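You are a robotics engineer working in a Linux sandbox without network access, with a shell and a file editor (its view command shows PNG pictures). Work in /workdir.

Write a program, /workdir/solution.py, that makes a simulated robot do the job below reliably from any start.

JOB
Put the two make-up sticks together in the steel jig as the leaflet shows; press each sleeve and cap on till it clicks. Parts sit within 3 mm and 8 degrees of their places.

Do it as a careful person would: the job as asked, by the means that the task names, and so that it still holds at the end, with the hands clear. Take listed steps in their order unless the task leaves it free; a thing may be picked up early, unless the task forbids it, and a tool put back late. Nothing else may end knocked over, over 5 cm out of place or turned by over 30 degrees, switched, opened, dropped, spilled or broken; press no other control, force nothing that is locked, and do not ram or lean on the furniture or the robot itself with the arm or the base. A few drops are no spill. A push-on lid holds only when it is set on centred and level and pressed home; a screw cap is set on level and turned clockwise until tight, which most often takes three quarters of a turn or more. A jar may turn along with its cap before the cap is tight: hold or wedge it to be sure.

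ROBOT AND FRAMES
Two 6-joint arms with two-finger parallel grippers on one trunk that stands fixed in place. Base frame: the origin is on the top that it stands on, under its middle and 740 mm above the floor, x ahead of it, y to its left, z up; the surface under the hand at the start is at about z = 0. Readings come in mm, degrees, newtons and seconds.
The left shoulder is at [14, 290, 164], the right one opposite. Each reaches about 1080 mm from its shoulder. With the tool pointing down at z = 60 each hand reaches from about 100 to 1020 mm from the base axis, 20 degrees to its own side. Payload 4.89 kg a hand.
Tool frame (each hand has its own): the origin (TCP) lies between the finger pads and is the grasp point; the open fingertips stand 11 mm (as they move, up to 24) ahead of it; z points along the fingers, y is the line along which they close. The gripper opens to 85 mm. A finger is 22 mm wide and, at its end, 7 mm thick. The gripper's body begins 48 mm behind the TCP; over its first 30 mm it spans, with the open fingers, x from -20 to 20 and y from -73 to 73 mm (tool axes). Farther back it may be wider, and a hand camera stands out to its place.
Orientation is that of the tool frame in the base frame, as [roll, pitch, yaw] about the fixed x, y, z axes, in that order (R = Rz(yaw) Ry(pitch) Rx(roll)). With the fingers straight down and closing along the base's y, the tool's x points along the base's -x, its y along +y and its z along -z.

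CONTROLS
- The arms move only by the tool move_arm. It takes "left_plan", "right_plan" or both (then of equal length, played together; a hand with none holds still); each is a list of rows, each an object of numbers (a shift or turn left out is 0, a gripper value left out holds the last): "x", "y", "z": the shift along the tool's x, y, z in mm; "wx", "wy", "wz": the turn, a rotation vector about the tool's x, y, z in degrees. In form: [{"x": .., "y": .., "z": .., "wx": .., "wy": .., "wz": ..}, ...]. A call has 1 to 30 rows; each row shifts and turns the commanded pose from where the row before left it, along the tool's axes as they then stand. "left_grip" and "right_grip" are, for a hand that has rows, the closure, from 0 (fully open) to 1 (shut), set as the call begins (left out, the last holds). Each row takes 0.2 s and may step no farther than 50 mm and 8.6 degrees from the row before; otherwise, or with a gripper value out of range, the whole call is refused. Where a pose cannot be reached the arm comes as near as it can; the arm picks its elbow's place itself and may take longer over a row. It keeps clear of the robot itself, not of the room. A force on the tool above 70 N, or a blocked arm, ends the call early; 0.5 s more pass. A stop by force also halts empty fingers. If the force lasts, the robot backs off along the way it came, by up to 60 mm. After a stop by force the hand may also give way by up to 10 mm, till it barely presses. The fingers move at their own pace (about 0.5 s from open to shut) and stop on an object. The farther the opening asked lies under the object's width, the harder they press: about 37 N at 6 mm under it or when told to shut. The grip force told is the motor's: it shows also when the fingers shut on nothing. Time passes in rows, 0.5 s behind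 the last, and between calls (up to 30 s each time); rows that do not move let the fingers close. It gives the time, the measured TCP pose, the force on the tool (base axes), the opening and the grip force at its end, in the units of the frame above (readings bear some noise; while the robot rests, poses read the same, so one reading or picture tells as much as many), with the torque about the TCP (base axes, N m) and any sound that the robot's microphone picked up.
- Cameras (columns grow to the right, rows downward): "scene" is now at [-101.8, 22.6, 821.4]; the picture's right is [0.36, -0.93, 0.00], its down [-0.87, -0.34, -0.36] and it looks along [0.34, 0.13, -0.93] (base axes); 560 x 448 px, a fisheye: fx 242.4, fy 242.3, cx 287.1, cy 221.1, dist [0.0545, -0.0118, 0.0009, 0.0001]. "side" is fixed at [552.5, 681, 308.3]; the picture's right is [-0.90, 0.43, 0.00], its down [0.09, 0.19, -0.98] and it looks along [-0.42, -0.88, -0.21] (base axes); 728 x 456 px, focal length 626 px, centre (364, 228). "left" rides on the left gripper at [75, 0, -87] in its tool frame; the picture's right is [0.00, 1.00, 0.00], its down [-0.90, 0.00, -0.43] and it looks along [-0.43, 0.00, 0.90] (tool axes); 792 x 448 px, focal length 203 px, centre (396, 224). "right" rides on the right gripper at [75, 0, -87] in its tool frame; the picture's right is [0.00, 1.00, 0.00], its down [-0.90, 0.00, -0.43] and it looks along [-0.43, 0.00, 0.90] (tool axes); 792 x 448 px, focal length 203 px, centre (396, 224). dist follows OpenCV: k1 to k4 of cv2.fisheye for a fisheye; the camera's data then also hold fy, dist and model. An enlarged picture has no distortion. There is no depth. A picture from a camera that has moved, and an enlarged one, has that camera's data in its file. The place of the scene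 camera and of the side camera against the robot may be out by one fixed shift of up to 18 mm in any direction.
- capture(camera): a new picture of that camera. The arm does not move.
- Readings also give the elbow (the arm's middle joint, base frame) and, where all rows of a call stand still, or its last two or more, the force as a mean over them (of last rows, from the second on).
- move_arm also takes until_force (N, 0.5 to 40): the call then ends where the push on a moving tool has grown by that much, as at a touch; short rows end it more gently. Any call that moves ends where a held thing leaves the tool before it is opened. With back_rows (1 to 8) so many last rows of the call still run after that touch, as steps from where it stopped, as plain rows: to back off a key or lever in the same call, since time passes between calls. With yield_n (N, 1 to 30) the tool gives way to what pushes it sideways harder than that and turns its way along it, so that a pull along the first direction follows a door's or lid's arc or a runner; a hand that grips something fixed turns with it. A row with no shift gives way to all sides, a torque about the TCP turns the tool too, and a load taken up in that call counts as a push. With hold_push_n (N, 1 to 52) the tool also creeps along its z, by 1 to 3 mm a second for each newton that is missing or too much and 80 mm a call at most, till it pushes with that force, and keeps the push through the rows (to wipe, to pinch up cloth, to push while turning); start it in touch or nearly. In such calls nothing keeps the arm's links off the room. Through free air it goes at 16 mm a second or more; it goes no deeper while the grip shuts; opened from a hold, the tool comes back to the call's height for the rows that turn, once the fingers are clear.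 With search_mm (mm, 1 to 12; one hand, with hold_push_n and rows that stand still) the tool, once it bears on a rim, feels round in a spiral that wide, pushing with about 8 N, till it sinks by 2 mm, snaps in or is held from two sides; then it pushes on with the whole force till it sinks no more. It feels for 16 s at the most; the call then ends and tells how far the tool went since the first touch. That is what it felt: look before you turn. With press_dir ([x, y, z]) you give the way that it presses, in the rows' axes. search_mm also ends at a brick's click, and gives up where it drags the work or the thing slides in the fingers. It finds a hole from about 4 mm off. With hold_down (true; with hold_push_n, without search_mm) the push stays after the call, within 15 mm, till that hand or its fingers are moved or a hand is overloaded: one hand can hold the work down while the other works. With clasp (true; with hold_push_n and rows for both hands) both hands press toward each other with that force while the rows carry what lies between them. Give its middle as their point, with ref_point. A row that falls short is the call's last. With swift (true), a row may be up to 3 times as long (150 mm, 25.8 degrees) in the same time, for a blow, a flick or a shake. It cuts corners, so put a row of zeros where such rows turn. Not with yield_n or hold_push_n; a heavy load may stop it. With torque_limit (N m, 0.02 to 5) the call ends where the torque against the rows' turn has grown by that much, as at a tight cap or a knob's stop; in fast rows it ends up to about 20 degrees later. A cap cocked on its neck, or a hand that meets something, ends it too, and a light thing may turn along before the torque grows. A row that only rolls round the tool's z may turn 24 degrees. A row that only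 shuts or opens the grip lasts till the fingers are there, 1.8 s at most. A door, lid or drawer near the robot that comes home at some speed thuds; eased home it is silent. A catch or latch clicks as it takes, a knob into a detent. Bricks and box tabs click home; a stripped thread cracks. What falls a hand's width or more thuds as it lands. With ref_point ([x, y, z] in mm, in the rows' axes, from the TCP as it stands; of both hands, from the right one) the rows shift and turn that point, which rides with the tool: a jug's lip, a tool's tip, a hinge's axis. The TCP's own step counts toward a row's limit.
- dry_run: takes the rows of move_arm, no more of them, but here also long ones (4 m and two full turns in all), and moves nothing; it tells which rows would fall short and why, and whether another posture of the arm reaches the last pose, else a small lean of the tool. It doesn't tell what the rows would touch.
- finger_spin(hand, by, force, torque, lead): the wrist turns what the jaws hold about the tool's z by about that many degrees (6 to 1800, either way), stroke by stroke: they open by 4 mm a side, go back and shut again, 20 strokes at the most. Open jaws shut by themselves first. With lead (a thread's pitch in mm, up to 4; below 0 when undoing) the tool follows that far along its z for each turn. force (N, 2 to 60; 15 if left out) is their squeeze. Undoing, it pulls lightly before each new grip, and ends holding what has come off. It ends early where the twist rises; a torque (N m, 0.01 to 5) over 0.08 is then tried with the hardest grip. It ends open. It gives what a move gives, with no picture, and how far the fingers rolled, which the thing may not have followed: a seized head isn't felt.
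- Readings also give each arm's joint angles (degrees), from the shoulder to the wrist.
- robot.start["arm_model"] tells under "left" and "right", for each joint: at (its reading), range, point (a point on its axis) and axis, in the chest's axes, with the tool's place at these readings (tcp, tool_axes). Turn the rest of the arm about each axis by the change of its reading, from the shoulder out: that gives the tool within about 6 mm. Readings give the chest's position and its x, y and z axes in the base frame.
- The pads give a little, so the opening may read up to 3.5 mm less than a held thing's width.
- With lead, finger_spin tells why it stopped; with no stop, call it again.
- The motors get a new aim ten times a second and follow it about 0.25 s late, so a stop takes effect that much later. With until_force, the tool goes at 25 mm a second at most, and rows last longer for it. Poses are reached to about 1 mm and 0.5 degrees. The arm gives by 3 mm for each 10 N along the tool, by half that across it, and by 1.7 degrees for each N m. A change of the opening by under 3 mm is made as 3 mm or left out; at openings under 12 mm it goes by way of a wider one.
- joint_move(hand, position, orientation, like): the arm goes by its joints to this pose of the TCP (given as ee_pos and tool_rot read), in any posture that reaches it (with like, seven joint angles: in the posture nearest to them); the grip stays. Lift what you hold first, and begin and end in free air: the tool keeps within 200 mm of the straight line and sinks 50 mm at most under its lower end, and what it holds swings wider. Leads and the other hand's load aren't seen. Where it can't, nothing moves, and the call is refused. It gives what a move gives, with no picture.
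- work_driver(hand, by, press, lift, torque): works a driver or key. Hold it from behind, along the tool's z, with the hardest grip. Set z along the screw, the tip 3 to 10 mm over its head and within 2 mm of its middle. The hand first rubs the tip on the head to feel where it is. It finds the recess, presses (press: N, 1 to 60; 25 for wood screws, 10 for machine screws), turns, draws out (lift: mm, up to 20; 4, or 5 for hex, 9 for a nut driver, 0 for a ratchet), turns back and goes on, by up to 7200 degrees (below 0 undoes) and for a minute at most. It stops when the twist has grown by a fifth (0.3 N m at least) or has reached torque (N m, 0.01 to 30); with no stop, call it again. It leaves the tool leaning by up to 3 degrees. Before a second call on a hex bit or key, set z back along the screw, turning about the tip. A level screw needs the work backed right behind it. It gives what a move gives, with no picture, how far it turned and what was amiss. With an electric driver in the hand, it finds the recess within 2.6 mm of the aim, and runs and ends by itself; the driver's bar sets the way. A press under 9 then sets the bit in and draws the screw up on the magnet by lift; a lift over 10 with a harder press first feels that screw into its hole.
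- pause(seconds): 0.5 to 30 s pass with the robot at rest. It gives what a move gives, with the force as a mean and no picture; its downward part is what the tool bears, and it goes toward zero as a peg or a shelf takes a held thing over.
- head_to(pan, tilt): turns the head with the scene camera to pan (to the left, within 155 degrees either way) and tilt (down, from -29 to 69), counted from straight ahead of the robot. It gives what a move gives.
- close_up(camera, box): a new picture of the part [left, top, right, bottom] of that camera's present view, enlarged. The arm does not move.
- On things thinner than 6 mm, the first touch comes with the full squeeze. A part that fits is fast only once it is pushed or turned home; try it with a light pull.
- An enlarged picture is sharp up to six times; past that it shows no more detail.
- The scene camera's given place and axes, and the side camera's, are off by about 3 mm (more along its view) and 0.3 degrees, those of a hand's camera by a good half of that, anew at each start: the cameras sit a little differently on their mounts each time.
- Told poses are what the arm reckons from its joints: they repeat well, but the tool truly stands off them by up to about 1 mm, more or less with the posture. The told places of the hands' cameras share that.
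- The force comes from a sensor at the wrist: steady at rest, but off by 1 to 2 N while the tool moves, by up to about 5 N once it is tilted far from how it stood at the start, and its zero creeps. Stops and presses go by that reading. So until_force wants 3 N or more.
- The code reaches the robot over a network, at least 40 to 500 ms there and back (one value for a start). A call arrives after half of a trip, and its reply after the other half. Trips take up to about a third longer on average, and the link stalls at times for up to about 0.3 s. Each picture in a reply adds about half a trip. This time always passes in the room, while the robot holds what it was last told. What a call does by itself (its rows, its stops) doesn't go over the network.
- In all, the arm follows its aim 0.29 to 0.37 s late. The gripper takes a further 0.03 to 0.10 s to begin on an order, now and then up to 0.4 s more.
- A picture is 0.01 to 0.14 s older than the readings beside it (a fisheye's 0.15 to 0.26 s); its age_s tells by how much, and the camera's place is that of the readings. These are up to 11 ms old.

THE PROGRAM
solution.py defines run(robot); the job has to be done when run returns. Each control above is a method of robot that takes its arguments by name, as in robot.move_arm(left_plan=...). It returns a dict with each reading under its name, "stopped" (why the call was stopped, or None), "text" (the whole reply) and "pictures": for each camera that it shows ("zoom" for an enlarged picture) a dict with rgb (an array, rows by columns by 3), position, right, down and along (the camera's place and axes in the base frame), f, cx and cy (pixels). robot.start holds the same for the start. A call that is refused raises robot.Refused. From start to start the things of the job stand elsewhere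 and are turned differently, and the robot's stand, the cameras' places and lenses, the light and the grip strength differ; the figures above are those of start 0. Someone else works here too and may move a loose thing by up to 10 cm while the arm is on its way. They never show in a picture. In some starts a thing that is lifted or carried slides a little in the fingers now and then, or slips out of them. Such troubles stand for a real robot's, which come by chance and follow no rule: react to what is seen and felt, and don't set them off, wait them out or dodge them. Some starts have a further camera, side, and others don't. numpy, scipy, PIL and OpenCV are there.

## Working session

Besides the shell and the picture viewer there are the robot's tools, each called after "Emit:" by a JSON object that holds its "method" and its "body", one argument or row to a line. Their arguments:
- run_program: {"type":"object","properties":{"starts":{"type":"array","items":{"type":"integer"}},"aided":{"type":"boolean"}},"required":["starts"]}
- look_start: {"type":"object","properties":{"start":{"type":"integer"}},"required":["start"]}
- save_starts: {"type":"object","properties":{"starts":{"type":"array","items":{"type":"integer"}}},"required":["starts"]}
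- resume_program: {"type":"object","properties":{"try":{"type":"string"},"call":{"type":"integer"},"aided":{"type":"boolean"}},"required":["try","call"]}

Start 0 reads:
time: 0.0
left_ee_pos: [551.4, 104.5, 253.8]
left_tool_rot: [180.0, 0.0, -180.0]
left_ft_force: [0.0, 0.0, 0.0]
left_ft_torque: [0.0, 0.0, 0.0]
left_width: 85.1
left_gripper_force: 0.0
left_joint angles: [19.5, 11.7, 0.0, 90.8, 102.4, 90.0, 19.5]
left_elbow: [139.0, 384.9, 580.1]
right_ee_pos: [462.7, -427.6, 315.6]
right_tool_rot: [-180.0, 0.1, 180.0]
right_ft_force: [0.0, 0.0, 0.0]
right_ft_torque: [0.0, 0.0, 0.0]
right_width: 85.1
right_gripper_force: 0.0
right_joint angles: [-20.5, -15.3, 0.0, 107.7, 92.5, 90.0, -20.5]
right_elbow: [-41.9, -374.0, 573.9]
chest position: [0.1, 0.1, 164.1]
chest axes: [[1.0, 0.0004, 0.0], [-0.0004, 1.0, 0.0], [0.0, 0.0, 1.0]]
head pan, tilt: [21.3, 68.8]
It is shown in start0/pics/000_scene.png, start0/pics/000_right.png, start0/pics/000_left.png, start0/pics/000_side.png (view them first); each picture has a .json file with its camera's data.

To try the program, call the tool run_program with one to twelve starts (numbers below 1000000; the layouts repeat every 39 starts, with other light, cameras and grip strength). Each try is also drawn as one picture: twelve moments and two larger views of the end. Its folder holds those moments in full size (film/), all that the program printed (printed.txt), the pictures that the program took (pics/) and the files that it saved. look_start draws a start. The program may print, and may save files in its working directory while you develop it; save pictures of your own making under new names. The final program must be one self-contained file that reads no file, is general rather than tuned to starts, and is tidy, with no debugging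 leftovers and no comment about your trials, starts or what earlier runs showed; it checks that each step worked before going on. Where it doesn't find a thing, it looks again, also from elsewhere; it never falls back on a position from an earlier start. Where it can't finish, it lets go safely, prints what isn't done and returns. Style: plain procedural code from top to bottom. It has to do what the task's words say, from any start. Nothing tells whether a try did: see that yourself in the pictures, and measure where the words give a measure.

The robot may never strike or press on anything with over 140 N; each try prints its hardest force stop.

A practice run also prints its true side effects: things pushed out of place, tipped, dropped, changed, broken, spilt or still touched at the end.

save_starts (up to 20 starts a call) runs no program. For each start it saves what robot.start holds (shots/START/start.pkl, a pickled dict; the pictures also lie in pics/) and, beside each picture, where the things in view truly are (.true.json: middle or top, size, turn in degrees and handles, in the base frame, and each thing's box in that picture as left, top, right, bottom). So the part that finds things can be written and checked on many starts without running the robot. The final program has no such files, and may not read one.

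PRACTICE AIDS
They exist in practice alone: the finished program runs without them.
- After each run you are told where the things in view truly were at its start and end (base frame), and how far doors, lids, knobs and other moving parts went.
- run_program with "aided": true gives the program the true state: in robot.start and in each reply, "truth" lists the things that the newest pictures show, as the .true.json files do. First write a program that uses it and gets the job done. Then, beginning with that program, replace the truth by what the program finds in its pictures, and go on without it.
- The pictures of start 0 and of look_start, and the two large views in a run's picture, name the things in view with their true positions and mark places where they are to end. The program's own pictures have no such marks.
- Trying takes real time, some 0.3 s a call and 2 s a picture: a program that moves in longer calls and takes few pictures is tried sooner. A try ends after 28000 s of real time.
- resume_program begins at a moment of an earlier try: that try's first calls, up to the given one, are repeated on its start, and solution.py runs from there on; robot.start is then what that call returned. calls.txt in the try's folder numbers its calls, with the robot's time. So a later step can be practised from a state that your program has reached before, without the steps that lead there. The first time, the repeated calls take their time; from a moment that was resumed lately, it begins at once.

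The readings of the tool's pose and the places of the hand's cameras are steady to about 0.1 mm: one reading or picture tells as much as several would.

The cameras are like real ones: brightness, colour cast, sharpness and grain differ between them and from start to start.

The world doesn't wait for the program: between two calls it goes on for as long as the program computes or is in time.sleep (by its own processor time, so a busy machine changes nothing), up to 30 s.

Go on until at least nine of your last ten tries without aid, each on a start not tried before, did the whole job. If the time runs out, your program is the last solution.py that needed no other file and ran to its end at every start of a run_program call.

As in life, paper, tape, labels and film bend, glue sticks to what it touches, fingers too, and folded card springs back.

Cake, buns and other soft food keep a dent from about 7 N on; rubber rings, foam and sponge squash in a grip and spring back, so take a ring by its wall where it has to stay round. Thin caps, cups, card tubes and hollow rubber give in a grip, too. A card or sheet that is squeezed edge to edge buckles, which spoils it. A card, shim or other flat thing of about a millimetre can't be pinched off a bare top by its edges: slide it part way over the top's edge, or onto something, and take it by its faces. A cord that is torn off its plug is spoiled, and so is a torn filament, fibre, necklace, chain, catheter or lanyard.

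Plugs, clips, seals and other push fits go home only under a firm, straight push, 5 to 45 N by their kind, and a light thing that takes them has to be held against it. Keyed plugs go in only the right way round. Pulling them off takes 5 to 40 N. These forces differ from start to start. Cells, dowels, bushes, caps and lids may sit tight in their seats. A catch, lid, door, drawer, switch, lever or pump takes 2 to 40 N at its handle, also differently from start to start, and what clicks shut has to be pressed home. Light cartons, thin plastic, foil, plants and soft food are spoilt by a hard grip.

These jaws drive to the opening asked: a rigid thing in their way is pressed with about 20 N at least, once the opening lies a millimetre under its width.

```bash
cd /workdir; ls -laR . | head -50; cat start0/pics/*.json; nproc; free -g; python3 -c "import numpy, scipy, cv2, PIL; print(numpy.__version__, scipy.__version__, cv2.__version__, PIL.__version__)"; python3 --version
```

```text
.:
total 16
drwxr-xr-x  4 agent agent 4096 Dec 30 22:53 .
drwxr-xr-x 22 root  root  4096 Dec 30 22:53 ..
drwxr-xr-x  2 agent agent 4096 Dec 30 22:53 pics
drwxr-xr-x  3 agent agent 4096 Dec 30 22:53 start0

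./pics:
total 8
drwxr-xr-x 2 agent agent 4096 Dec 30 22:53 .
drwxr-xr-x 4 agent agent 4096 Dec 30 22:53 ..

./start0:
total 12
drwxr-xr-x 3 agent agent 4096 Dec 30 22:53 .
drwxr-xr-x 4 agent agent 4096 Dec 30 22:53 ..
drwxr-xr-x 2 agent agent 4096 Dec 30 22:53 pics

./start0/pics:
total 1744
drwxr-xr-x 2 agent agent   4096 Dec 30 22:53 .
drwxr-xr-x 3 agent agent   4096 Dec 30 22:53 ..
-rw-r--r-- 1 agent agent    193 Jan  1  1970 000_left.json
-rw-r--r-- 1 agent agent 470442 Jan  1  1970 000_left.png
-rw-r--r-- 1 agent agent    195 Jan  1  1970 000_right.json
-rw-r--r-- 1 agent agent 462379 Jan  1  1970 000_right.png
-rw-r--r-- 1 agent agent    269 Jan  1  1970 000_scene.json
-rw-r--r-- 1 agent agent 337677 Jan  1  1970 000_scene.png
-rw-r--r-- 1 agent agent    195 Jan  1  1970 000_side.json
-rw-r--r-- 1 agent agent 485491 Jan  1  1970 000_side.png
{"position": [476.1, 103.9, 341.0], "right": [-0.0012, 1.0, -0.0001], "down": [0.9034, 0.0011, 0.4288], "along": [0.4288, 0.0005, -0.9034], "f": 202.6, "cx": 396.0, "cy": 224.0, "age_s": 0.051}{"position": [387.8, -428.2, 402.7], "right": [-0.0003, 1.0, -0.0007], "down": [0.9026, 0.0006, 0.4304], "along": [0.4304, -0.0005, -0.9026], "f": 202.6, "cx": 396.0, "cy": 224.0, "age_s": 0.033}{"position": [-101.8, 22.6, 821.4], "right": [0.3631, -0.9317, 0.0], "down": [-0.8684, -0.3385, -0.3624], "along": [0.3376, 0.1316, -0.932], "f": 242.4, "cx": 287.1, "cy": 221.1, "fy": 242.3, "dist": [0.0545, -0.0118, 0.0009, 0.0001], "model": "fisheye", "age_s": 0.16}{"position": [552.5, 681.0, 308.3], "right": [-0.9046, 0.4262, 0.0], "down": [0.0911, 0.1933, -0.9769], "along": [-0.4164, -0.8837, -0.2136], "f": 626.4, "cx": 364.0, "cy": 228.0, "age_s": 0.057}2
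               total        used        free      shared  buff/cache   available
Mem:               3           0           3           0           0           3
Swap:              0           0           0
2.3.5 1.16.1 4.12.0 12.3.0
Python 3.13.15
```

View /workdir/start0/pics/000_scene.png

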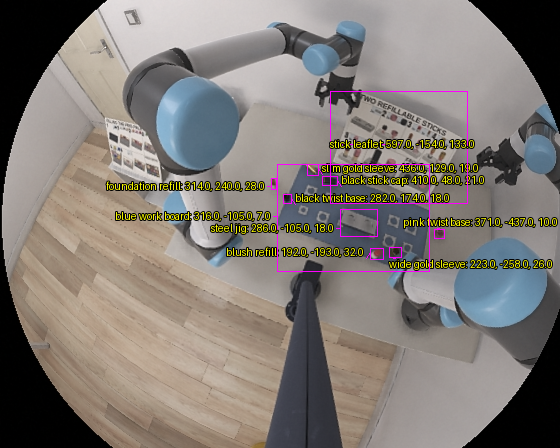

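View /workdir/start0/pics/000_right.png

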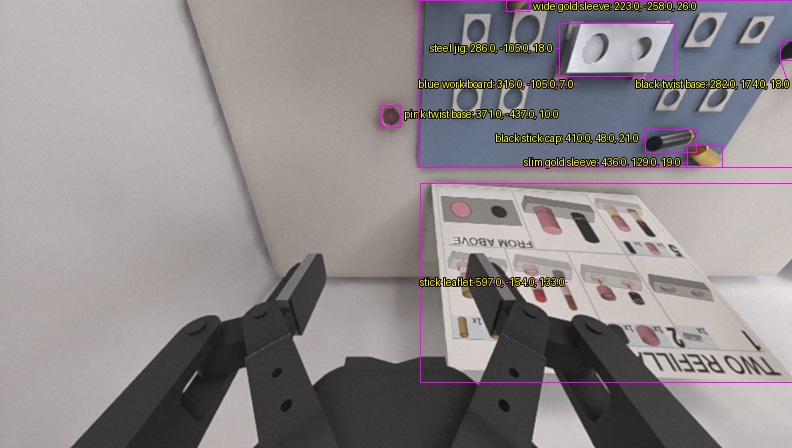

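View /workdir/start0/pics/000_left.png

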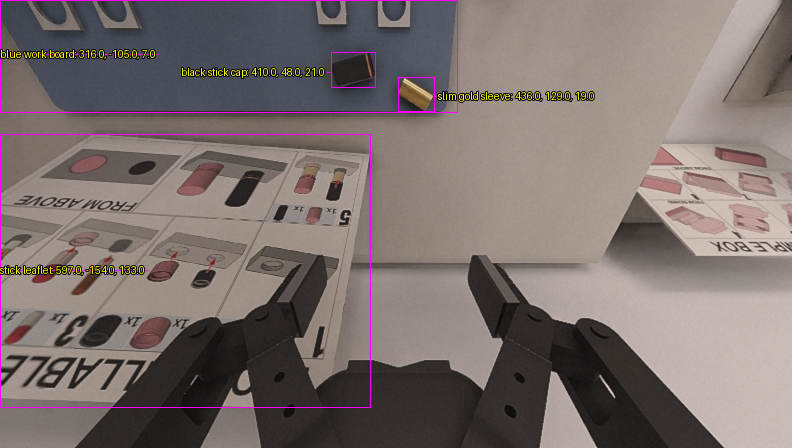

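View /workdir/start0/pics/000_side.png

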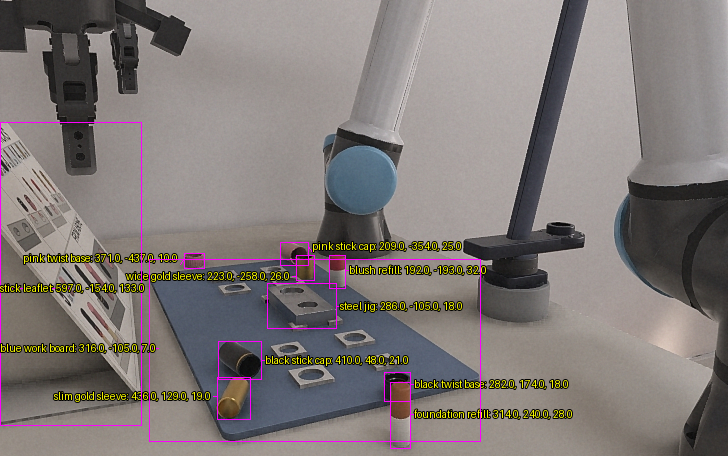

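Emit:
{"method": "save_starts", "body": {
  "starts": [0,1,2,3,4,5,6,7,8,9,10,11,12,13,14,15,16,17,18,19]
}}

```text
shots/0: start.pkl, pics/000_scene.true.json, pics/000_right.true.json, pics/000_left.true.json, pics/000_side.true.json
shots/1: start.pkl, pics/000_scene.true.json, pics/000_right.true.json, pics/000_left.true.json, pics/000_side.true.json
shots/2: start.pkl, pics/000_scene.true.json, pics/000_right.true.json, pics/000_left.true.json, pics/000_side.true.json
shots/3: start.pkl, pics/000_scene.true.json, pics/000_right.true.json, pics/000_left.true.json, pics/000_side.true.json
shots/4: start.pkl, pics/000_scene.true.json, pics/000_right.true.json, pics/000_left.true.json, pics/000_side.true.json
shots/5: start.pkl, pics/000_scene.true.json, pics/000_right.true.json, pics/000_left.true.json, pics/000_side.true.json
shots/6: start.pkl, pics/000_scene.true.json, pics/000_right.true.json, pics/000_left.true.json, pics/000_side.true.json
shots/7: start.pkl, pics/000_scene.true.json, pics/000_right.true.json, pics/000_left.true.json, pics/000_side.true.json
shots/8: start.pkl, pics/000_scene.true.json, pics/000_right.true.json, pics/000_left.true.json, pics/000_side.true.json
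shots/9: start.pkl, pics/000_scene.true.json, pics/000_right.true.json, pics/000_left.true.json, pics/000_side.true.json
shots/10: start.pkl, pics/000_scene.true.json, pics/000_right.true.json, pics/000_left.true.json, pics/000_side.true.json
shots/11: start.pkl, pics/000_scene.true.json, pics/000_right.true.json, pics/000_left.true.json, pics/000_side.true.json
shots/12: start.pkl, pics/000_scene.true.json, pics/000_right.true.json, pics/000_left.true.json, pics/000_side.true.json
shots/13: start.pkl, pics/000_scene.true.json, pics/000_right.true.json, pics/000_left.true.json, pics/000_side.true.json
shots/14: start.pkl, pics/000_scene.true.json, pics/000_right.true.json, pics/000_left.true.json, pics/000_side.true.json
shots/15: start.pkl, pics/000_scene.true.json, pics/000_right.true.json, pics/000_left.true.json, pics/000_side.true.json
shots/16: start.pkl, pics/000_scene.true.json, pics/000_right.true.json, pics/000_left.true.json, pics/000_side.true.json
shots/17: start.pkl, pics/000_scene.true.json, pics/000_right.true.json, pics/000_left.true.json, pics/000_side.true.json
shots/18: start.pkl, pics/000_scene.true.json, pics/000_right.true.json, pics/000_left.true.json, pics/000_side.true.json
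shots/19: start.pkl, pics/000_scene.true.json, pics/000_right.true.json, pics/000_left.true.json, pics/000_side.true.json
```

Emit:
{"method": "save_starts", "body": {
  "starts": [20,21,22,23,24,25,26,27,28,29,30,31,32,33,34,35,36,37,38]
}}

```text
shots/20: start.pkl, pics/000_scene.true.json, pics/000_right.true.json, pics/000_left.true.json, pics/000_side.true.json
shots/21: start.pkl, pics/000_scene.true.json, pics/000_right.true.json, pics/000_left.true.json, pics/000_side.true.json
shots/22: start.pkl, pics/000_scene.true.json, pics/000_right.true.json, pics/000_left.true.json, pics/000_side.true.json
shots/23: start.pkl, pics/000_scene.true.json, pics/000_right.true.json, pics/000_left.true.json, pics/000_side.true.json
shots/24: start.pkl, pics/000_scene.true.json, pics/000_right.true.json, pics/000_left.true.json, pics/000_side.true.json
shots/25: start.pkl, pics/000_scene.true.json, pics/000_right.true.json, pics/000_left.true.json, pics/000_side.true.json
shots/26: start.pkl, pics/000_scene.true.json, pics/000_right.true.json, pics/000_left.true.json, pics/000_side.true.json
shots/27: start.pkl, pics/000_scene.true.json, pics/000_right.true.json, pics/000_left.true.json, pics/000_side.true.json
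shots/28: start.pkl, pics/000_scene.true.json, pics/000_right.true.json, pics/000_left.true.json, pics/000_side.true.json
shots/29: start.pkl, pics/000_scene.true.json, pics/000_right.true.json, pics/000_left.true.json, pics/000_side.true.json
shots/30: start.pkl, pics/000_scene.true.json, pics/000_right.true.json, pics/000_left.true.json, pics/000_side.true.json
shots/31: start.pkl, pics/000_scene.true.json, pics/000_right.true.json, pics/000_left.true.json, pics/000_side.true.json
shots/32: start.pkl, pics/000_scene.true.json, pics/000_right.true.json, pics/000_left.true.json, pics/000_side.true.json
shots/33: start.pkl, pics/000_scene.true.json, pics/000_right.true.json, pics/000_left.true.json, pics/000_side.true.json
shots/34: start.pkl, pics/000_scene.true.json, pics/000_right.true.json, pics/000_left.true.json, pics/000_side.true.json
shots/35: start.pkl, pics/000_scene.true.json, pics/000_right.true.json, pics/000_left.true.json, pics/000_side.true.json
shots/36: start.pkl, pics/000_scene.true.json, pics/000_right.true.json, pics/000_left.true.json, pics/000_side.true.json
shots/37: start.pkl, pics/000_scene.true.json, pics/000_right.true.json, pics/000_left.true.json, pics/000_side.true.json
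shots/38: start.pkl, pics/000_scene.true.json, pics/000_right.true.json, pics/000_left.true.json, pics/000_side.true.json
```

```bash
cd /workdir; ls shots/0 shots/0/pics; cat shots/0/pics/000_scene.true.json; echo; cat shots/0/pics/000_side.true.json; python3 -c "
import pickle
d=pickle.load(open('shots/0/start.pkl','rb'))
for k,v in d.items():
    if k=='pictures':
        for c,p in v.items(): print(c,{a:(b if a!='rgb' else b.shape) for a,b in p.items()})
    else: print(k,':',v)
"
```

```text
shots/0:
pics
start.pkl

shots/0/pics:
000_left.json
000_left.png
000_left.true.json
000_right.json
000_right.png
000_right.true.json
000_scene.json
000_scene.png
000_scene.true.json
000_side.json
000_side.png
000_side.true.json
{"time_s": 0.0, "things": [{"name": "black twist base", "centre": [282.0, 174.0, 18.0], "size": [26.0, 26.0, 20.0], "yaw": 121.0, "tilt": 0, "foot_top_z": [8.0, 28.0], "box": [283, 194, 291, 203]}, {"name": "foundation refill", "centre": [314.0, 240.0, 28.0], "size": [18.0, 18.0, 56.0], "yaw": -88.0, "tilt": 0, "foot_top_z": [0.0, 56.0], "box": [271, 178, 276, 189]}, {"name": "pink twist base", "centre": [371.0, -437.0, 10.0], "size": [34.0, 34.0, 20.0], "yaw": -48.0, "tilt": 0, "foot_top_z": [0.0, 20.0], "box": [434, 229, 444, 238]}, {"name": "blush refill", "centre": [192.0, -193.0, 32.0], "size": [25.0, 25.0, 48.0], "yaw": 95.0, "tilt": 0, "foot_top_z": [8.0, 56.0], "box": [370, 248, 383, 259]}, {"name": "slim gold sleeve", "centre": [436.0, 129.0, 19.0], "size": [22.0, 22.0, 43.0], "yaw": 160.0, "tilt": 90, "foot_top_z": [8.0, 30.0], "box": [307, 164, 318, 175]}, {"name": "black stick cap", "centre": [410.0, 48.0, 21.0], "size": [26.0, 26.0, 50.0], "yaw": 116.0, "tilt": 90, "foot_top_z": [8.0, 34.0], "box": [322, 176, 337, 185]}, {"name": "wide gold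 sleeve", "centre": [223.0, -258.0, 26.0], "size": [29.0, 29.0, 35.0], "yaw": -112.0, "tilt": 0, "foot_top_z": [8.0, 43.0], "box": [389, 247, 401, 257]}, {"name": "pink stick cap", "centre": [209.0, -354.0, 25.0], "size": [34.0, 34.0, 42.0], "yaw": -117.0, "tilt": 90, "foot_top_z": [8.0, 42.0]}, {"name": "stick leaflet", "centre": [597.0, -154.0, 133.0], "size": [420.0, 193.0, 265.0], "yaw": -94.0, "tilt": 0, "foot_top_z": [0.0, 265.0], "box": [330, 91, 467, 203]}, {"name": "blue work board", "centre": [316.0, -105.0, 7.0], "size": [560.0, 280.0, 14.0], "yaw": -90.0, "tilt": 0, "foot_top_z": [0.0, 14.0], "box": [277, 164, 429, 271]}, {"name": "steel jig", "centre": [286.0, -105.0, 18.0], "size": [130.0, 56.0, 20.0], "yaw": -90.0, "tilt": 0, "foot_top_z": [8.0, 28.0], "box": [340, 209, 377, 236]}]}
{"time_s": 0.0, "things": [{"name": "black twist base", "centre": [282.0, 174.0, 18.0], "size": [26.0, 26.0, 20.0], "yaw": 121.0, "tilt": 0, "foot_top_z": [8.0, 28.0], "box": [384, 372, 410, 401]}, {"name": "foundation refill", "centre": [314.0, 240.0, 28.0], "size": [18.0, 18.0, 56.0], "yaw": -88.0, "tilt": 0, "foot_top_z": [0.0, 56.0], "box": [390, 382, 410, 448]}, {"name": "pink twist base", "centre": [371.0, -437.0, 10.0], "size": [34.0, 34.0, 20.0], "yaw": -48.0, "tilt": 0, "foot_top_z": [0.0, 20.0], "box": [184, 253, 204, 268]}, {"name": "blush refill", "centre": [192.0, -193.0, 32.0], "size": [25.0, 25.0, 48.0], "yaw": 95.0, "tilt": 0, "foot_top_z": [8.0, 56.0], "box": [329, 255, 345, 288]}, {"name": "slim gold sleeve", "centre": [436.0, 129.0, 19.0], "size": [22.0, 22.0, 43.0], "yaw": 160.0, "tilt": 90, "foot_top_z": [8.0, 30.0], "box": [217, 377, 250, 419]}, {"name": "black stick cap", "centre": [410.0, 48.0, 21.0], "size": [26.0, 26.0, 50.0], "yaw": 116.0, "tilt": 90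, "foot_top_z": [8.0, 34.0], "box": [218, 341, 261, 379]}, {"name": "wide gold sleeve", "centre": [223.0, -258.0, 26.0], "size": [29.0, 29.0, 35.0], "yaw": -112.0, "tilt": 0, "foot_top_z": [8.0, 43.0], "box": [296, 255, 314, 280]}, {"name": "pink stick cap", "centre": [209.0, -354.0, 25.0], "size": [34.0, 34.0, 42.0], "yaw": -117.0, "tilt": 90, "foot_top_z": [8.0, 42.0], "box": [280, 242, 308, 265]}, {"name": "stick leaflet", "centre": [597.0, -154.0, 133.0], "size": [420.0, 193.0, 265.0], "yaw": -94.0, "tilt": 0, "foot_top_z": [0.0, 265.0], "box": [0, 122, 141, 425]}, {"name": "blue work board", "centre": [316.0, -105.0, 7.0], "size": [560.0, 280.0, 14.0], "yaw": -90.0, "tilt": 0, "foot_top_z": [0.0, 14.0], "box": [149, 259, 480, 441]}, {"name": "steel jig", "centre": [286.0, -105.0, 18.0], "size": [130.0, 56.0, 20.0], "yaw": -90.0, "tilt": 0, "foot_top_z": [8.0, 28.0], "box": [267, 283, 336, 328]}]}stopped : None
text : time: 0.0
left_ee_pos: [551.4, 104.5, 253.8]
left_tool_rot: [180.0, 0.0, -180.0]
left_ft_force: [0.0, 0.0, 0.0]
left_ft_torque: [0.0, 0.0, 0.0]
left_width: 85.1
left_gripper_force: 0.0
left_joint angles: [19.5, 11.7, 0.0, 90.8, 102.4, 90.0, 19.5]
left_elbow: [139.0, 384.9, 580.1]
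right_ee_pos: [462.7, -427.6, 315.6]
right_tool_rot: [-180.0, 0.1, 180.0]
right_ft_force: [0.0, 0.0, 0.0]
right_ft_torque: [0.0, 0.0, 0.0]
right_width: 85.1
right_gripper_force: 0.0
right_joint angles: [-20.5, -15.3, 0.0, 107.7, 92.5, 90.0, -20.5]
right_elbow: [-41.9, -374.0, 573.9]
chest position: [0.1, 0.1, 164.1]
chest axes: [[1.0, 0.0004, 0.0], [-0.0004, 1.0, 0.0], [0.0, 0.0, 1.0]]
head pan, tilt: [21.3, 68.8]
time : 0.0
left_ee_pos : [551.4, 104.5, 253.8]
left_tool_rot : [180.0, 0.0, -180.0]
left_ft_force : [0.0, 0.0, 0.0]
left_ft_torque : [0.0, 0.0, 0.0]
left_width : 85.1
left_gripper_force : 0.0
left_joint angles : [19.5, 11.7, 0.0, 90.8, 102.4, 90.0, 19.5]
left_elbow : [139.0, 384.9, 580.1]
right_ee_pos : [462.7, -427.6, 315.6]
right_tool_rot : [-180.0, 0.1, 180.0]
right_ft_force : [0.0, 0.0, 0.0]
right_ft_torque : [0.0, 0.0, 0.0]
right_width : 85.1
right_gripper_force : 0.0
right_joint angles : [-20.5, -15.3, 0.0, 107.7, 92.5, 90.0, -20.5]
right_elbow : [-41.9, -374.0, 573.9]
chest position : [0.1, 0.1, 164.1]
chest axes : [[1.0, 0.0004, 0.0], [-0.0004, 1.0, 0.0], [0.0, 0.0, 1.0]]
head pan, tilt : [21.3, 68.8]
scene {'position': array([-101.8,   22.6,  821.4]), 'right': array([ 0.3631, -0.9317,  0.    ]), 'down': array([-0.8684, -0.3385, -0.3624]), 'along': array([ 0.3376,  0.1316, -0.932 ]), 'f': 242.4, 'cx': 287.1, 'cy': 221.1, 'fy': 242.3, 'dist': array([ 0.0545, -0.0118,  0.0009,  0.0001]), 'model': 'fisheye', 'age_s': 0.16, 'rgb': (448, 560, 3)}
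right {'position': array([ 387.8, -428.2,  402.7]), 'right': array([-3.e-04,  1.e+00, -7.e-04]), 'down': array([9.026e-01, 6.000e-04, 4.304e-01]), 'along': array([ 4.304e-01, -5.000e-04, -9.026e-01]), 'f': 202.6, 'cx': 396.0, 'cy': 224.0, 'age_s': 0.033, 'rgb': (448, 792, 3)}
left {'position': array([476.1, 103.9, 341. ]), 'right': array([-1.2e-03,  1.0e+00, -1.0e-04]), 'down': array([0.9034, 0.0011, 0.4288]), 'along': array([ 4.288e-01,  5.000e-04, -9.034e-01]), 'f': 202.6, 'cx': 396.0, 'cy': 224.0, 'age_s': 0.051, 'rgb': (448, 792, 3)}
side {'position': array([552.5, 681. , 308.3]), 'right': array([-0.9046,  0.4262,  0.    ]), 'down': array([ 0.0911,  0.1933, -0.9769]), 'along': array([-0.4164, -0.8837, -0.2136]), 'f': 626.4, 'cx': 364.0, 'cy': 228.0, 'age_s': 0.057, 'rgb': (456, 728, 3)}
arm_model : {'left': {'at': [19.45, 11.66, 0.0, 90.77, 102.4, 90.0, 19.45], 'range': [[-170.0, 170.0], [-95.0, 112.0], [0.0, 0.0], [2.0, 164.0], [-66.0, 273.0], [-170.0, 170.0], [-175.0, 175.0]], 'point': [[60.0, 420.0, 0.0], [14.0, 289.9, 0.0], [14.0, 289.9, 0.0], [138.7, 384.8, 416.3], [499.6, 257.3, 331.9], [457.3, 137.6, 331.9], [551.6, 104.3, 231.8]], 'axis': [[0.0, 0.0, -1.0], [0.333, 0.9429, 0.0], [0.0, 0.0, 0.0], [0.333, 0.9429, 0.0], [-0.333, -0.9429, 0.0], [0.9429, -0.333, -0.0006], [0.0005, -0.0001, 1.0]], 'slides': [False, False, False, False, False, False, False], 'tcp': [551.5, 104.3, 89.8], 'tool_axes': [[-1.0, 0.0, 0.0005], [0.0, 1.0, 0.0001], [-0.0005, 0.0001, -1.0]]}, 'right': {'at': [-20.5, -15.31, 0.0, 107.71, 92.49, 90.01, -20.47], 'range': [[-170.0, 170.0], [-95.0, 112.0], [0.0, 0.0], [2.0, 164.0], [-66.0, 273.0], [-170.0, 170.0], [-175.0, 175.0]], 'point': [[60.0, -420.0, 0.0], [108.3, -290.7, 0.0], [108.3, -290.7, 0.0], [-42.6, -374.1, 410.0], [324.2, -511.3, 393.5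], [368.7, -392.4, 393.5], [462.5, -427.5, 293.7]], 'axis': [[0.0, 0.0, 1.0], [0.3503, 0.9366, 0.0], [0.0, 0.0, 0.0], [0.3503, 0.9366, 0.0], [-0.3503, -0.9366, 0.0], [-0.9366, 0.3503, -0.0015], [0.0014, -0.0007, -1.0]], 'slides': [False, False, False, False, False, False, False], 'tcp': [462.7, -427.6, 151.6], 'tool_axes': [[-1.0, 0.0006, -0.0014], [0.0006, 1.0, -0.0007], [0.0014, -0.0007, -1.0]]}}
```

```bash
cd /workdir; cat > truth_tab.py <<'E'
import json,glob,pickle
for s in range(39):
    T={}
    for f in glob.glob(f'shots/{s}/pics/*.true.json'):
        for t in json.load(open(f))['things']: T[t['name']]=t
    d=pickle.load(open(f'shots/{s}/start.pkl','rb'))
    print('== start',s, list(d['pictures']), 'L',d['left_ee_pos'],'R',d['right_ee_pos'], d['head pan, tilt'], d['chest position'])
    for n in sorted(T):
        t=T[n]; print('   %-20s'%n,t['centre'],t['size'],'yaw',t['yaw'],'tilt',t['tilt'],t['foot_top_z'], {k:v for k,v in t.items() if k not in('name','centre','size','yaw','tilt','foot_top_z','box')} or '')
E
python3 truth_tab.py > truth_tab.txt; head -120 truth_tab.txt
```

```text
== start 0 ['scene', 'right', 'left', 'side'] L [551.4, 104.5, 253.8] R [462.7, -427.6, 315.6] [21.3, 68.8] [0.1, 0.1, 164.1]
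   black stick cap      [410.0, 48.0, 21.0] [26.0, 26.0, 50.0] yaw 116.0 tilt 90 [8.0, 34.0] 
   black twist base     [282.0, 174.0, 18.0] [26.0, 26.0, 20.0] yaw 121.0 tilt 0 [8.0, 28.0] 
   blue work board      [316.0, -105.0, 7.0] [560.0, 280.0, 14.0] yaw -90.0 tilt 0 [0.0, 14.0] 
   blush refill         [192.0, -193.0, 32.0] [25.0, 25.0, 48.0] yaw 95.0 tilt 0 [8.0, 56.0] 
   foundation refill    [314.0, 240.0, 28.0] [18.0, 18.0, 56.0] yaw -88.0 tilt 0 [0.0, 56.0] 
   pink stick cap       [209.0, -354.0, 25.0] [34.0, 34.0, 42.0] yaw -117.0 tilt 90 [8.0, 42.0] 
   pink twist base      [371.0, -437.0, 10.0] [34.0, 34.0, 20.0] yaw -48.0 tilt 0 [0.0, 20.0] 
   slim gold sleeve     [436.0, 129.0, 19.0] [22.0, 22.0, 43.0] yaw 160.0 tilt 90 [8.0, 30.0] 
   steel jig            [286.0, -105.0, 18.0] [130.0, 56.0, 20.0] yaw -90.0 tilt 0 [8.0, 28.0] 
   stick leaflet        [597.0, -154.0, 133.0] [420.0, 193.0, 265.0] yaw -94.0 tilt 0 [0.0, 265.0] 
   wide gold sleeve     [223.0, -258.0, 26.0] [29.0, 29.0, 35.0] yaw -112.0 tilt 0 [8.0, 43.0] 
== start 1 ['scene', 'right', 'left', 'side'] L [549.0, 383.2, 342.4] R [554.8, -80.7, 259.2] [-0.1, 68.8] [-0.0, 0.0, 163.9]
   black stick cap      [396.0, 117.0, 21.0] [26.0, 26.0, 50.0] yaw -75.0 tilt 90 [8.0, 34.0] 
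   black twist base     [293.0, 99.0, 18.0] [26.0, 26.0, 20.0] yaw 178.0 tilt 0 [8.0, 28.0] 
   blue work board      [316.0, -5.0, 7.0] [560.0, 280.0, 14.0] yaw -90.0 tilt 0 [0.0, 14.0] 
   blush refill         [429.0, -39.0, 32.0] [25.0, 25.0, 48.0] yaw 48.0 tilt 0 [8.0, 56.0] 
   foundation refill    [395.0, 59.0, 36.0] [18.0, 18.0, 56.0] yaw 153.0 tilt 0 [8.0, 64.0] 
   pink stick cap       [441.0, 21.0, 25.0] [34.0, 34.0, 42.0] yaw 117.0 tilt 90 [8.0, 42.0] 
   pink twist base      [268.0, -272.0, 18.0] [34.0, 34.0, 20.0] yaw -26.0 tilt 0 [8.0, 28.0] 
   slim gold sleeve     [397.0, 241.0, 19.0] [22.0, 22.0, 43.0] yaw -176.0 tilt 90 [8.0, 30.0] 
   steel jig            [286.0, -5.0, 18.0] [130.0, 56.0, 20.0] yaw -90.0 tilt 0 [8.0, 28.0] 
   stick leaflet        [595.0, -12.0, 133.0] [420.0, 193.0, 265.0] yaw -85.0 tilt 0 [0.0, 265.0] 
   wide gold sleeve     [227.0, 169.0, 26.0] [29.0, 29.0, 35.0] yaw -115.0 tilt 0 [8.0, 43.0] 
== start 2 ['scene', 'right', 'left', 'side'] L [556.0, 382.8, 342.8] R [538.8, -156.5, 356.9] [0.9, 68.8] [0.1, -0.1, 163.9]
   black stick cap      [392.0, 74.0, 21.0] [26.0, 26.0, 50.0] yaw -179.0 tilt 90 [7.0, 36.0] 
   black twist base     [240.0, 262.0, 18.0] [26.0, 26.0, 20.0] yaw -52.0 tilt 0 [8.0, 28.0] 
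   blush refill         [93.0, -81.0, 12.0] [25.0, 25.0, 48.0] yaw 91.0 tilt 90 [-5.0, 29.0] 
   foundation refill    [314.0, 131.0, 36.0] [18.0, 18.0, 56.0] yaw -176.0 tilt 0 [8.0, 64.0] 
   pink stick cap       [249.0, -157.0, 25.0] [34.0, 34.0, 42.0] yaw 155.0 tilt 90 [2.0, 47.0] 
   pink twist base      [365.0, -102.0, 18.0] [34.0, 34.0, 20.0] yaw -124.0 tilt 0 [8.0, 28.0] 
   slim gold sleeve     [259.0, 205.0, 19.0] [22.0, 22.0, 43.0] yaw 106.0 tilt 90 [7.0, 31.0] 
   stick leaflet        [543.0, 47.0, 133.0] [420.0, 193.0, 265.0] yaw -89.0 tilt 0 [0.0, 265.0] 
   wide gold sleeve     [256.0, -220.0, 26.0] [29.0, 29.0, 35.0] yaw -170.0 tilt 0 [8.0, 43.0] 
== start 3 ['scene', 'right', 'left', 'side'] L [482.9, 285.8, 330.8] R [517.6, -217.0, 331.4] [-25.9, 58.0] [-0.0, -0.0, 163.9]
   black stick cap      [200.0, 344.0, 18.0] [26.0, 26.0, 50.0] yaw -27.0 tilt 101 [-5.0, 40.0] 
   black twist base     [299.0, 357.0, 10.0] [26.0, 26.0, 20.0] yaw 176.0 tilt 0 [0.0, 20.0] 
   blush refill         [344.0, -120.0, 32.0] [25.0, 25.0, 48.0] yaw -138.0 tilt 0 [8.0, 56.0] 
   foundation refill    [157.0, 81.0, 36.0] [18.0, 18.0, 56.0] yaw 99.0 tilt 0 [8.0, 64.0] 
   pink stick cap       [142.0, -220.0, 25.0] [34.0, 34.0, 42.0] yaw 154.0 tilt 90 [6.0, 43.0] 
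   pink twist base      [380.0, -32.0, 18.0] [34.0, 34.0, 20.0] yaw 116.0 tilt 0 [8.0, 28.0] 
   slim gold sleeve     [130.0, -79.0, 19.0] [22.0, 22.0, 43.0] yaw -125.0 tilt 90 [7.0, 31.0] 
   stick leaflet        [535.0, 40.0, 133.0] [420.0, 193.0, 265.0] yaw -93.0 tilt 0 [0.0, 265.0] 
   wide gold sleeve     [259.0, -218.0, 26.0] [29.0, 29.0, 35.0] yaw -122.0 tilt 0 [8.0, 43.0] 
== start 4 ['scene', 'right', 'left', 'side'] L [588.3, 295.8, 311.1] R [559.7, -243.1, 338.1] [-19.7, 52.1] [-0.1, 0.0, 163.9]
   black stick cap      [157.0, 95.0, 17.0] [26.0, 26.0, 50.0] yaw -152.0 tilt 100 [-3.0, 38.0] 
   black twist base     [222.0, 240.0, 10.0] [26.0, 26.0, 20.0] yaw 150.0 tilt 0 [0.0, 20.0] 
   blue work board      [316.0, -105.0, 7.0] [560.0, 280.0, 14.0] yaw -90.0 tilt 0 [0.0, 14.0] 
   blush refill         [345.0, -367.0, 32.0] [25.0, 25.0, 48.0] yaw -118.0 tilt 0 [8.0, 56.0] 
   foundation refill    [368.0, -36.0, 36.0] [18.0, 18.0, 56.0] yaw -72.0 tilt 0 [8.0, 64.0] 
   pink stick cap       [397.0, -430.0, 17.0] [34.0, 34.0, 42.0] yaw 75.0 tilt 90 [0.0, 34.0] 
   pink twist base      [395.0, -325.0, 18.0] [34.0, 34.0, 20.0] yaw 10.0 tilt 0 [8.0, 28.0] 
   slim gold sleeve     [344.0, 237.0, 11.0] [22.0, 22.0, 43.0] yaw -71.0 tilt 90 [-3.0, 26.0] 
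   steel jig            [286.0, -105.0, 18.0] [130.0, 56.0, 20.0] yaw -90.0 tilt 0 [8.0, 28.0] 
   stick leaflet        [574.0, -121.0, 133.0] [420.0, 193.0, 265.0] yaw -92.0 tilt 0 [0.0, 265.0] 
   wide gold sleeve     [208.0, -1.0, 26.0] [29.0, 29.0, 35.0] yaw -70.0 tilt 0 [8.0, 43.0] 
== start 5 ['scene', 'right', 'left', 'side'] L [528.7, 189.2, 311.9] R [501.5, -251.6, 297.1] [1.9, 64.3] [0.0, 0.1, 163.9]
   black stick cap      [315.0, 116.0, 21.0] [26.0, 26.0, 50.0] yaw -100.0 tilt 90 [8.0, 34.0] 
   black twist base     [384.0, 157.0, 18.0] [26.0, 26.0, 20.0] yaw -47.0 tilt 0 [8.0, 28.0] 
   blue work board      [316.0, -5.0, 7.0] [560.0, 280.0, 14.0] yaw -90.0 tilt 0 [0.0, 14.0] 
   blush refill         [366.0, -275.0, 32.0] [25.0, 25.0, 48.0] yaw -179.0 tilt 0 [8.0, 56.0] 
   pink stick cap       [426.0, -72.0, 25.0] [34.0, 34.0, 42.0] yaw -154.0 tilt 90 [8.0, 42.0] 
   pink twist base      [351.0, 58.0, 18.0] [34.0, 34.0, 20.0] yaw 43.0 tilt 0 [8.0, 28.0] 
   slim gold sleeve     [444.0, 13.0, 19.0] [22.0, 22.0, 43.0] yaw 180.0 tilt 90 [8.0, 30.0] 
   steel jig            [286.0, -5.0, 18.0] [130.0, 56.0, 20.0] yaw -90.0 tilt 0 [8.0, 28.0] 
   stick leaflet        [577.0, 29.0, 133.0] [420.0, 193.0, 265.0] yaw -91.0 tilt 0 [0.0, 265.0] 
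   wide gold sleeve     [195.0, -225.0, 26.0] [29.0, 29.0, 35.0] yaw 23.0 tilt 0 [8.0, 43.0] 
== start 6 ['scene', 'right', 'left', 'side'] L [453.5, 404.4, 342.9] R [555.6, -80.6, 329.0] [9.1, 53.9] [-0.1, -0.0, 164.0]
   black stick cap      [298.0, 152.0, 21.0] [26.0, 26.0, 50.0] yaw -10.0 tilt 90 [8.0, 34.0] 
   black twist base     [203.0, -56.0, 18.0] [26.0, 26.0, 20.0] yaw 39.0 tilt 0 [8.0, 28.0] 
   blue work board      [316.0, -5.0, 7.0] [560.0, 280.0, 14.0] yaw -90.0 tilt 0 [0.0, 14.0] 
   blush refill         [255.0, -352.0, 24.0] [25.0, 25.0, 48.0] yaw -129.0 tilt 0 [0.0, 48.0] 
   foundation refill    [407.0, 165.0, 36.0] [18.0, 18.0, 56.0] yaw -147.0 tilt 0 [8.0, 64.0] 
   pink stick cap       [187.0, -133.0, 25.0] [34.0, 34.0, 42.0] yaw 93.0 tilt 90 [8.0, 42.0] 
   pink twist base      [224.0, 115.0, 18.0] [34.0, 34.0, 20.0] yaw -35.0 tilt 0 [8.0, 28.0] 
   slim gold sleeve     [376.0, 244.0, 19.0] [22.0, 22.0, 43.0] yaw 166.0 tilt 90 [8.0, 30.0] 
   steel jig            [286.0, -5.0, 18.0] [130.0, 56.0, 20.0] yaw -90.0 tilt 0 [8.0, 28.0] 
   stick leaflet        [590.0, -49.0, 133.0] [420.0, 193.0, 265.0] yaw -85.0 tilt 0 [0.0, 265.0] 
   wide gold sleeve     [371.0, 95.0, 26.0] [29.0, 29.0, 35.0] yaw 52.0 tilt 0 [8.0, 43.0] 
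== start 7 ['scene', 'right', 'left', 'side'] L [550.3, 112.5, 329.6] R [675.7, -358.2, 262.5] [20.8, 68.8] [0.1, 0.1, 163.9]
   black stick cap      [369.0, -157.0, 21.0] [26.0, 26.0, 50.0] yaw -80.0 tilt 90 [8.0, 34.0] 
   black twist base     [405.0, 155.0, 18.0] [26.0, 26.0, 20.0] yaw 136.0 tilt 0 [8.0, 28.0] 
   blush refill         [194.0, -357.0, 32.0] [25.0, 25.0, 48.0] yaw -165.0 tilt 0 [8.0, 56.0] 
   foundation refill    [391.0, 12.0, 36.0] [18.0, 18.0, 56.0] yaw -140.0 tilt 0 [8.0, 64.0] 
   pink stick cap       [388.0, -337.0, 25.0] [34.0, 34.0, 42.0] yaw 38.0 tilt 90 [8.0, 42.0] 
   pink twist base      [221.0, -163.0, 18.0] [34.0, 34.0, 20.0] yaw -112.0 tilt 0 [8.0, 28.0] 
   slim gold sleeve     [238.0, 175.0, 19.0] [22.0, 22.0, 43.0] yaw 169.0 tilt 90 [8.0, 30.0] 
   stick leaflet        [592.0, -67.0, 133.0] [420.0, 193.0, 265.0] yaw -85.0 tilt 0 [0.0, 265.0] 
   wide gold sleeve     [183.0, -274.0, 26.0] [29.0, 29.0, 35.0] yaw -139.0 tilt 0 [8.0, 43.0] 
== start 8 ['scene', 'right', 'left', 'side'] L [559.9, 33.9, 334.0] R [386.9, -406.2, 290.1] [-2.1, 68.8] [0.0, -0.1, 164.1]
   black stick cap      [307.0, -138.0, 21.0] [26.0, 26.0, 50.0] yaw 116.0 tilt 90 [8.0, 34.0] 
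   black twist base     [351.0, 94.0, 18.0] [26.0, 26.0, 20.0] yaw 104.0 tilt 0 [8.0, 28.0] 
   blush refill         [370.0, -144.0, 32.0] [25.0, 25.0, 48.0] yaw 89.0 tilt 0 [8.0, 56.0] 
   foundation refill    [310.0, 255.0, 8.0] [18.0, 18.0, 56.0] yaw -177.0 tilt 91 [-3.0, 20.0] 
   pink stick cap       [395.0, -90.0, 25.0] [34.0, 34.0, 42.0] yaw -163.0 tilt 90 [8.0, 42.0] 
   pink twist base      [119.0, -303.0, 16.0] [34.0, 34.0, 20.0] yaw 124.0 tilt 26 [-3.0, 35.0] 
   slim gold sleeve     [249.0, 51.0, 19.0] [22.0, 22.0, 43.0] yaw 171.0 tilt 90 [8.0, 30.0] 
   stick leaflet        [541.0, -28.0, 133.0] [420.0, 193.0, 265.0] yaw -92.0 tilt 0 [0.0, 265.0] 
   wide gold sleeve     [354.0, -227.0, 26.0] [29.0, 29.0, 35.0] yaw 28.0 tilt 0 [8.0, 43.0] 
== start 9 ['scene', 'right', 'left', 'side'] L [490.9, 630.8, 344.8] R [474.2, -25.6, 347.3] [17.5, 68.8] [0.1, 0.2, 163.9]
   black stick cap      [165.0, 49.0, 21.0] [26.0, 26.0, 50.0] yaw 162.0 tilt 90 [8.0, 34.0] 
   black twist base     [158.0, 127.0, 18.0] [26.0, 26.0, 20.0] yaw 39.0 tilt 0 [8.0, 28.0] 
   blue work board      [266.0, 95.0, 7.0] [560.0, 280.0, 14.0] yaw -90.0 tilt 0 [0.0, 14.0] 
   blush refill         [317.0, 23.0, 32.0] [25.0, 25.0, 48.0] yaw -45.0 tilt 0 [8.0, 56.0] 
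   foundation refill    [354.0, 158.0, 36.0] [18.0, 18.0, 56.0] yaw -179.0 tilt 0 [8.0, 64.0] 
   pink stick cap       [375.0, 14.0, 25.0] [34.0, 34.0, 42.0] yaw -173.0 tilt 90 [8.0, 42.0] 
   pink twist base      [150.0, -87.0, 18.0] [34.0, 34.0, 20.0] yaw 120.0 tilt 0 [8.0, 28.0] 
   slim gold sleeve     [289.0, 453.0, 11.0] [22.0, 22.0, 43.0] yaw -91.0 tilt 90 [-1.0, 23.0] 
   steel jig            [236.0, 95.0, 18.0] [130.0, 56.0, 20.0] yaw -90.0 tilt 0 [8.0, 28.0] 
   stick leaflet        [538.0, 136.0, 133.0] [420.0, 193.0, 265.0] yaw -85.0 tilt 0 [0.0, 265.0] 
   wide gold sleeve     [253.0, -46.0, 26.0] [29.0, 29.0, 35.0] yaw -174.0 tilt 0 [8.0, 43.0] 
== start 10 ['scene', 'right', 'left', 'side'] L [626.8, 223.9, 271.7] R [597.6, -196.5, 257.0] [-11.5, 68.8] [0.1, 0.2, 163.9]
   black stick cap      [380.0, 158.0, 21.0] [26.0, 26.0, 50.0] yaw 178.0 tilt 90 [8.0, 34.0] 
   black twist base     [428.0, 248.0, 18.0] [26.0, 26.0, 20.0] yaw 128.0 tilt 0 [8.0, 28.0] 
   blue work board      [316.0, -5.0, 7.0] [560.0, 280.0, 14.0] yaw -90.0 tilt 0 [0.0, 14.0] 
   blush refill         [199.0, -72.0, 32.0] [25.0, 25.0, 48.0] yaw 4.0 tilt 0 [8.0, 56.0] 
   foundation refill    [283.0, 241.0, 36.0] [18.0, 18.0, 56.0] yaw -26.0 tilt 0 [8.0, 64.0] 
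   pink stick cap       [270.0, -280.0, 25.0] [34.0, 34.0, 42.0] yaw -170.0 tilt 90 [8.0, 42.0] 
   pink twist base      [356.0, 73.0, 18.0] [34.0, 34.0, 20.0] yaw -126.0 tilt 0 [8.0, 28.0] 
   slim gold sleeve     [199.0, -25.0, 19.0] [22.0, 22.0, 43.0] yaw 178.0 tilt 90 [8.0, 30.0] 
```

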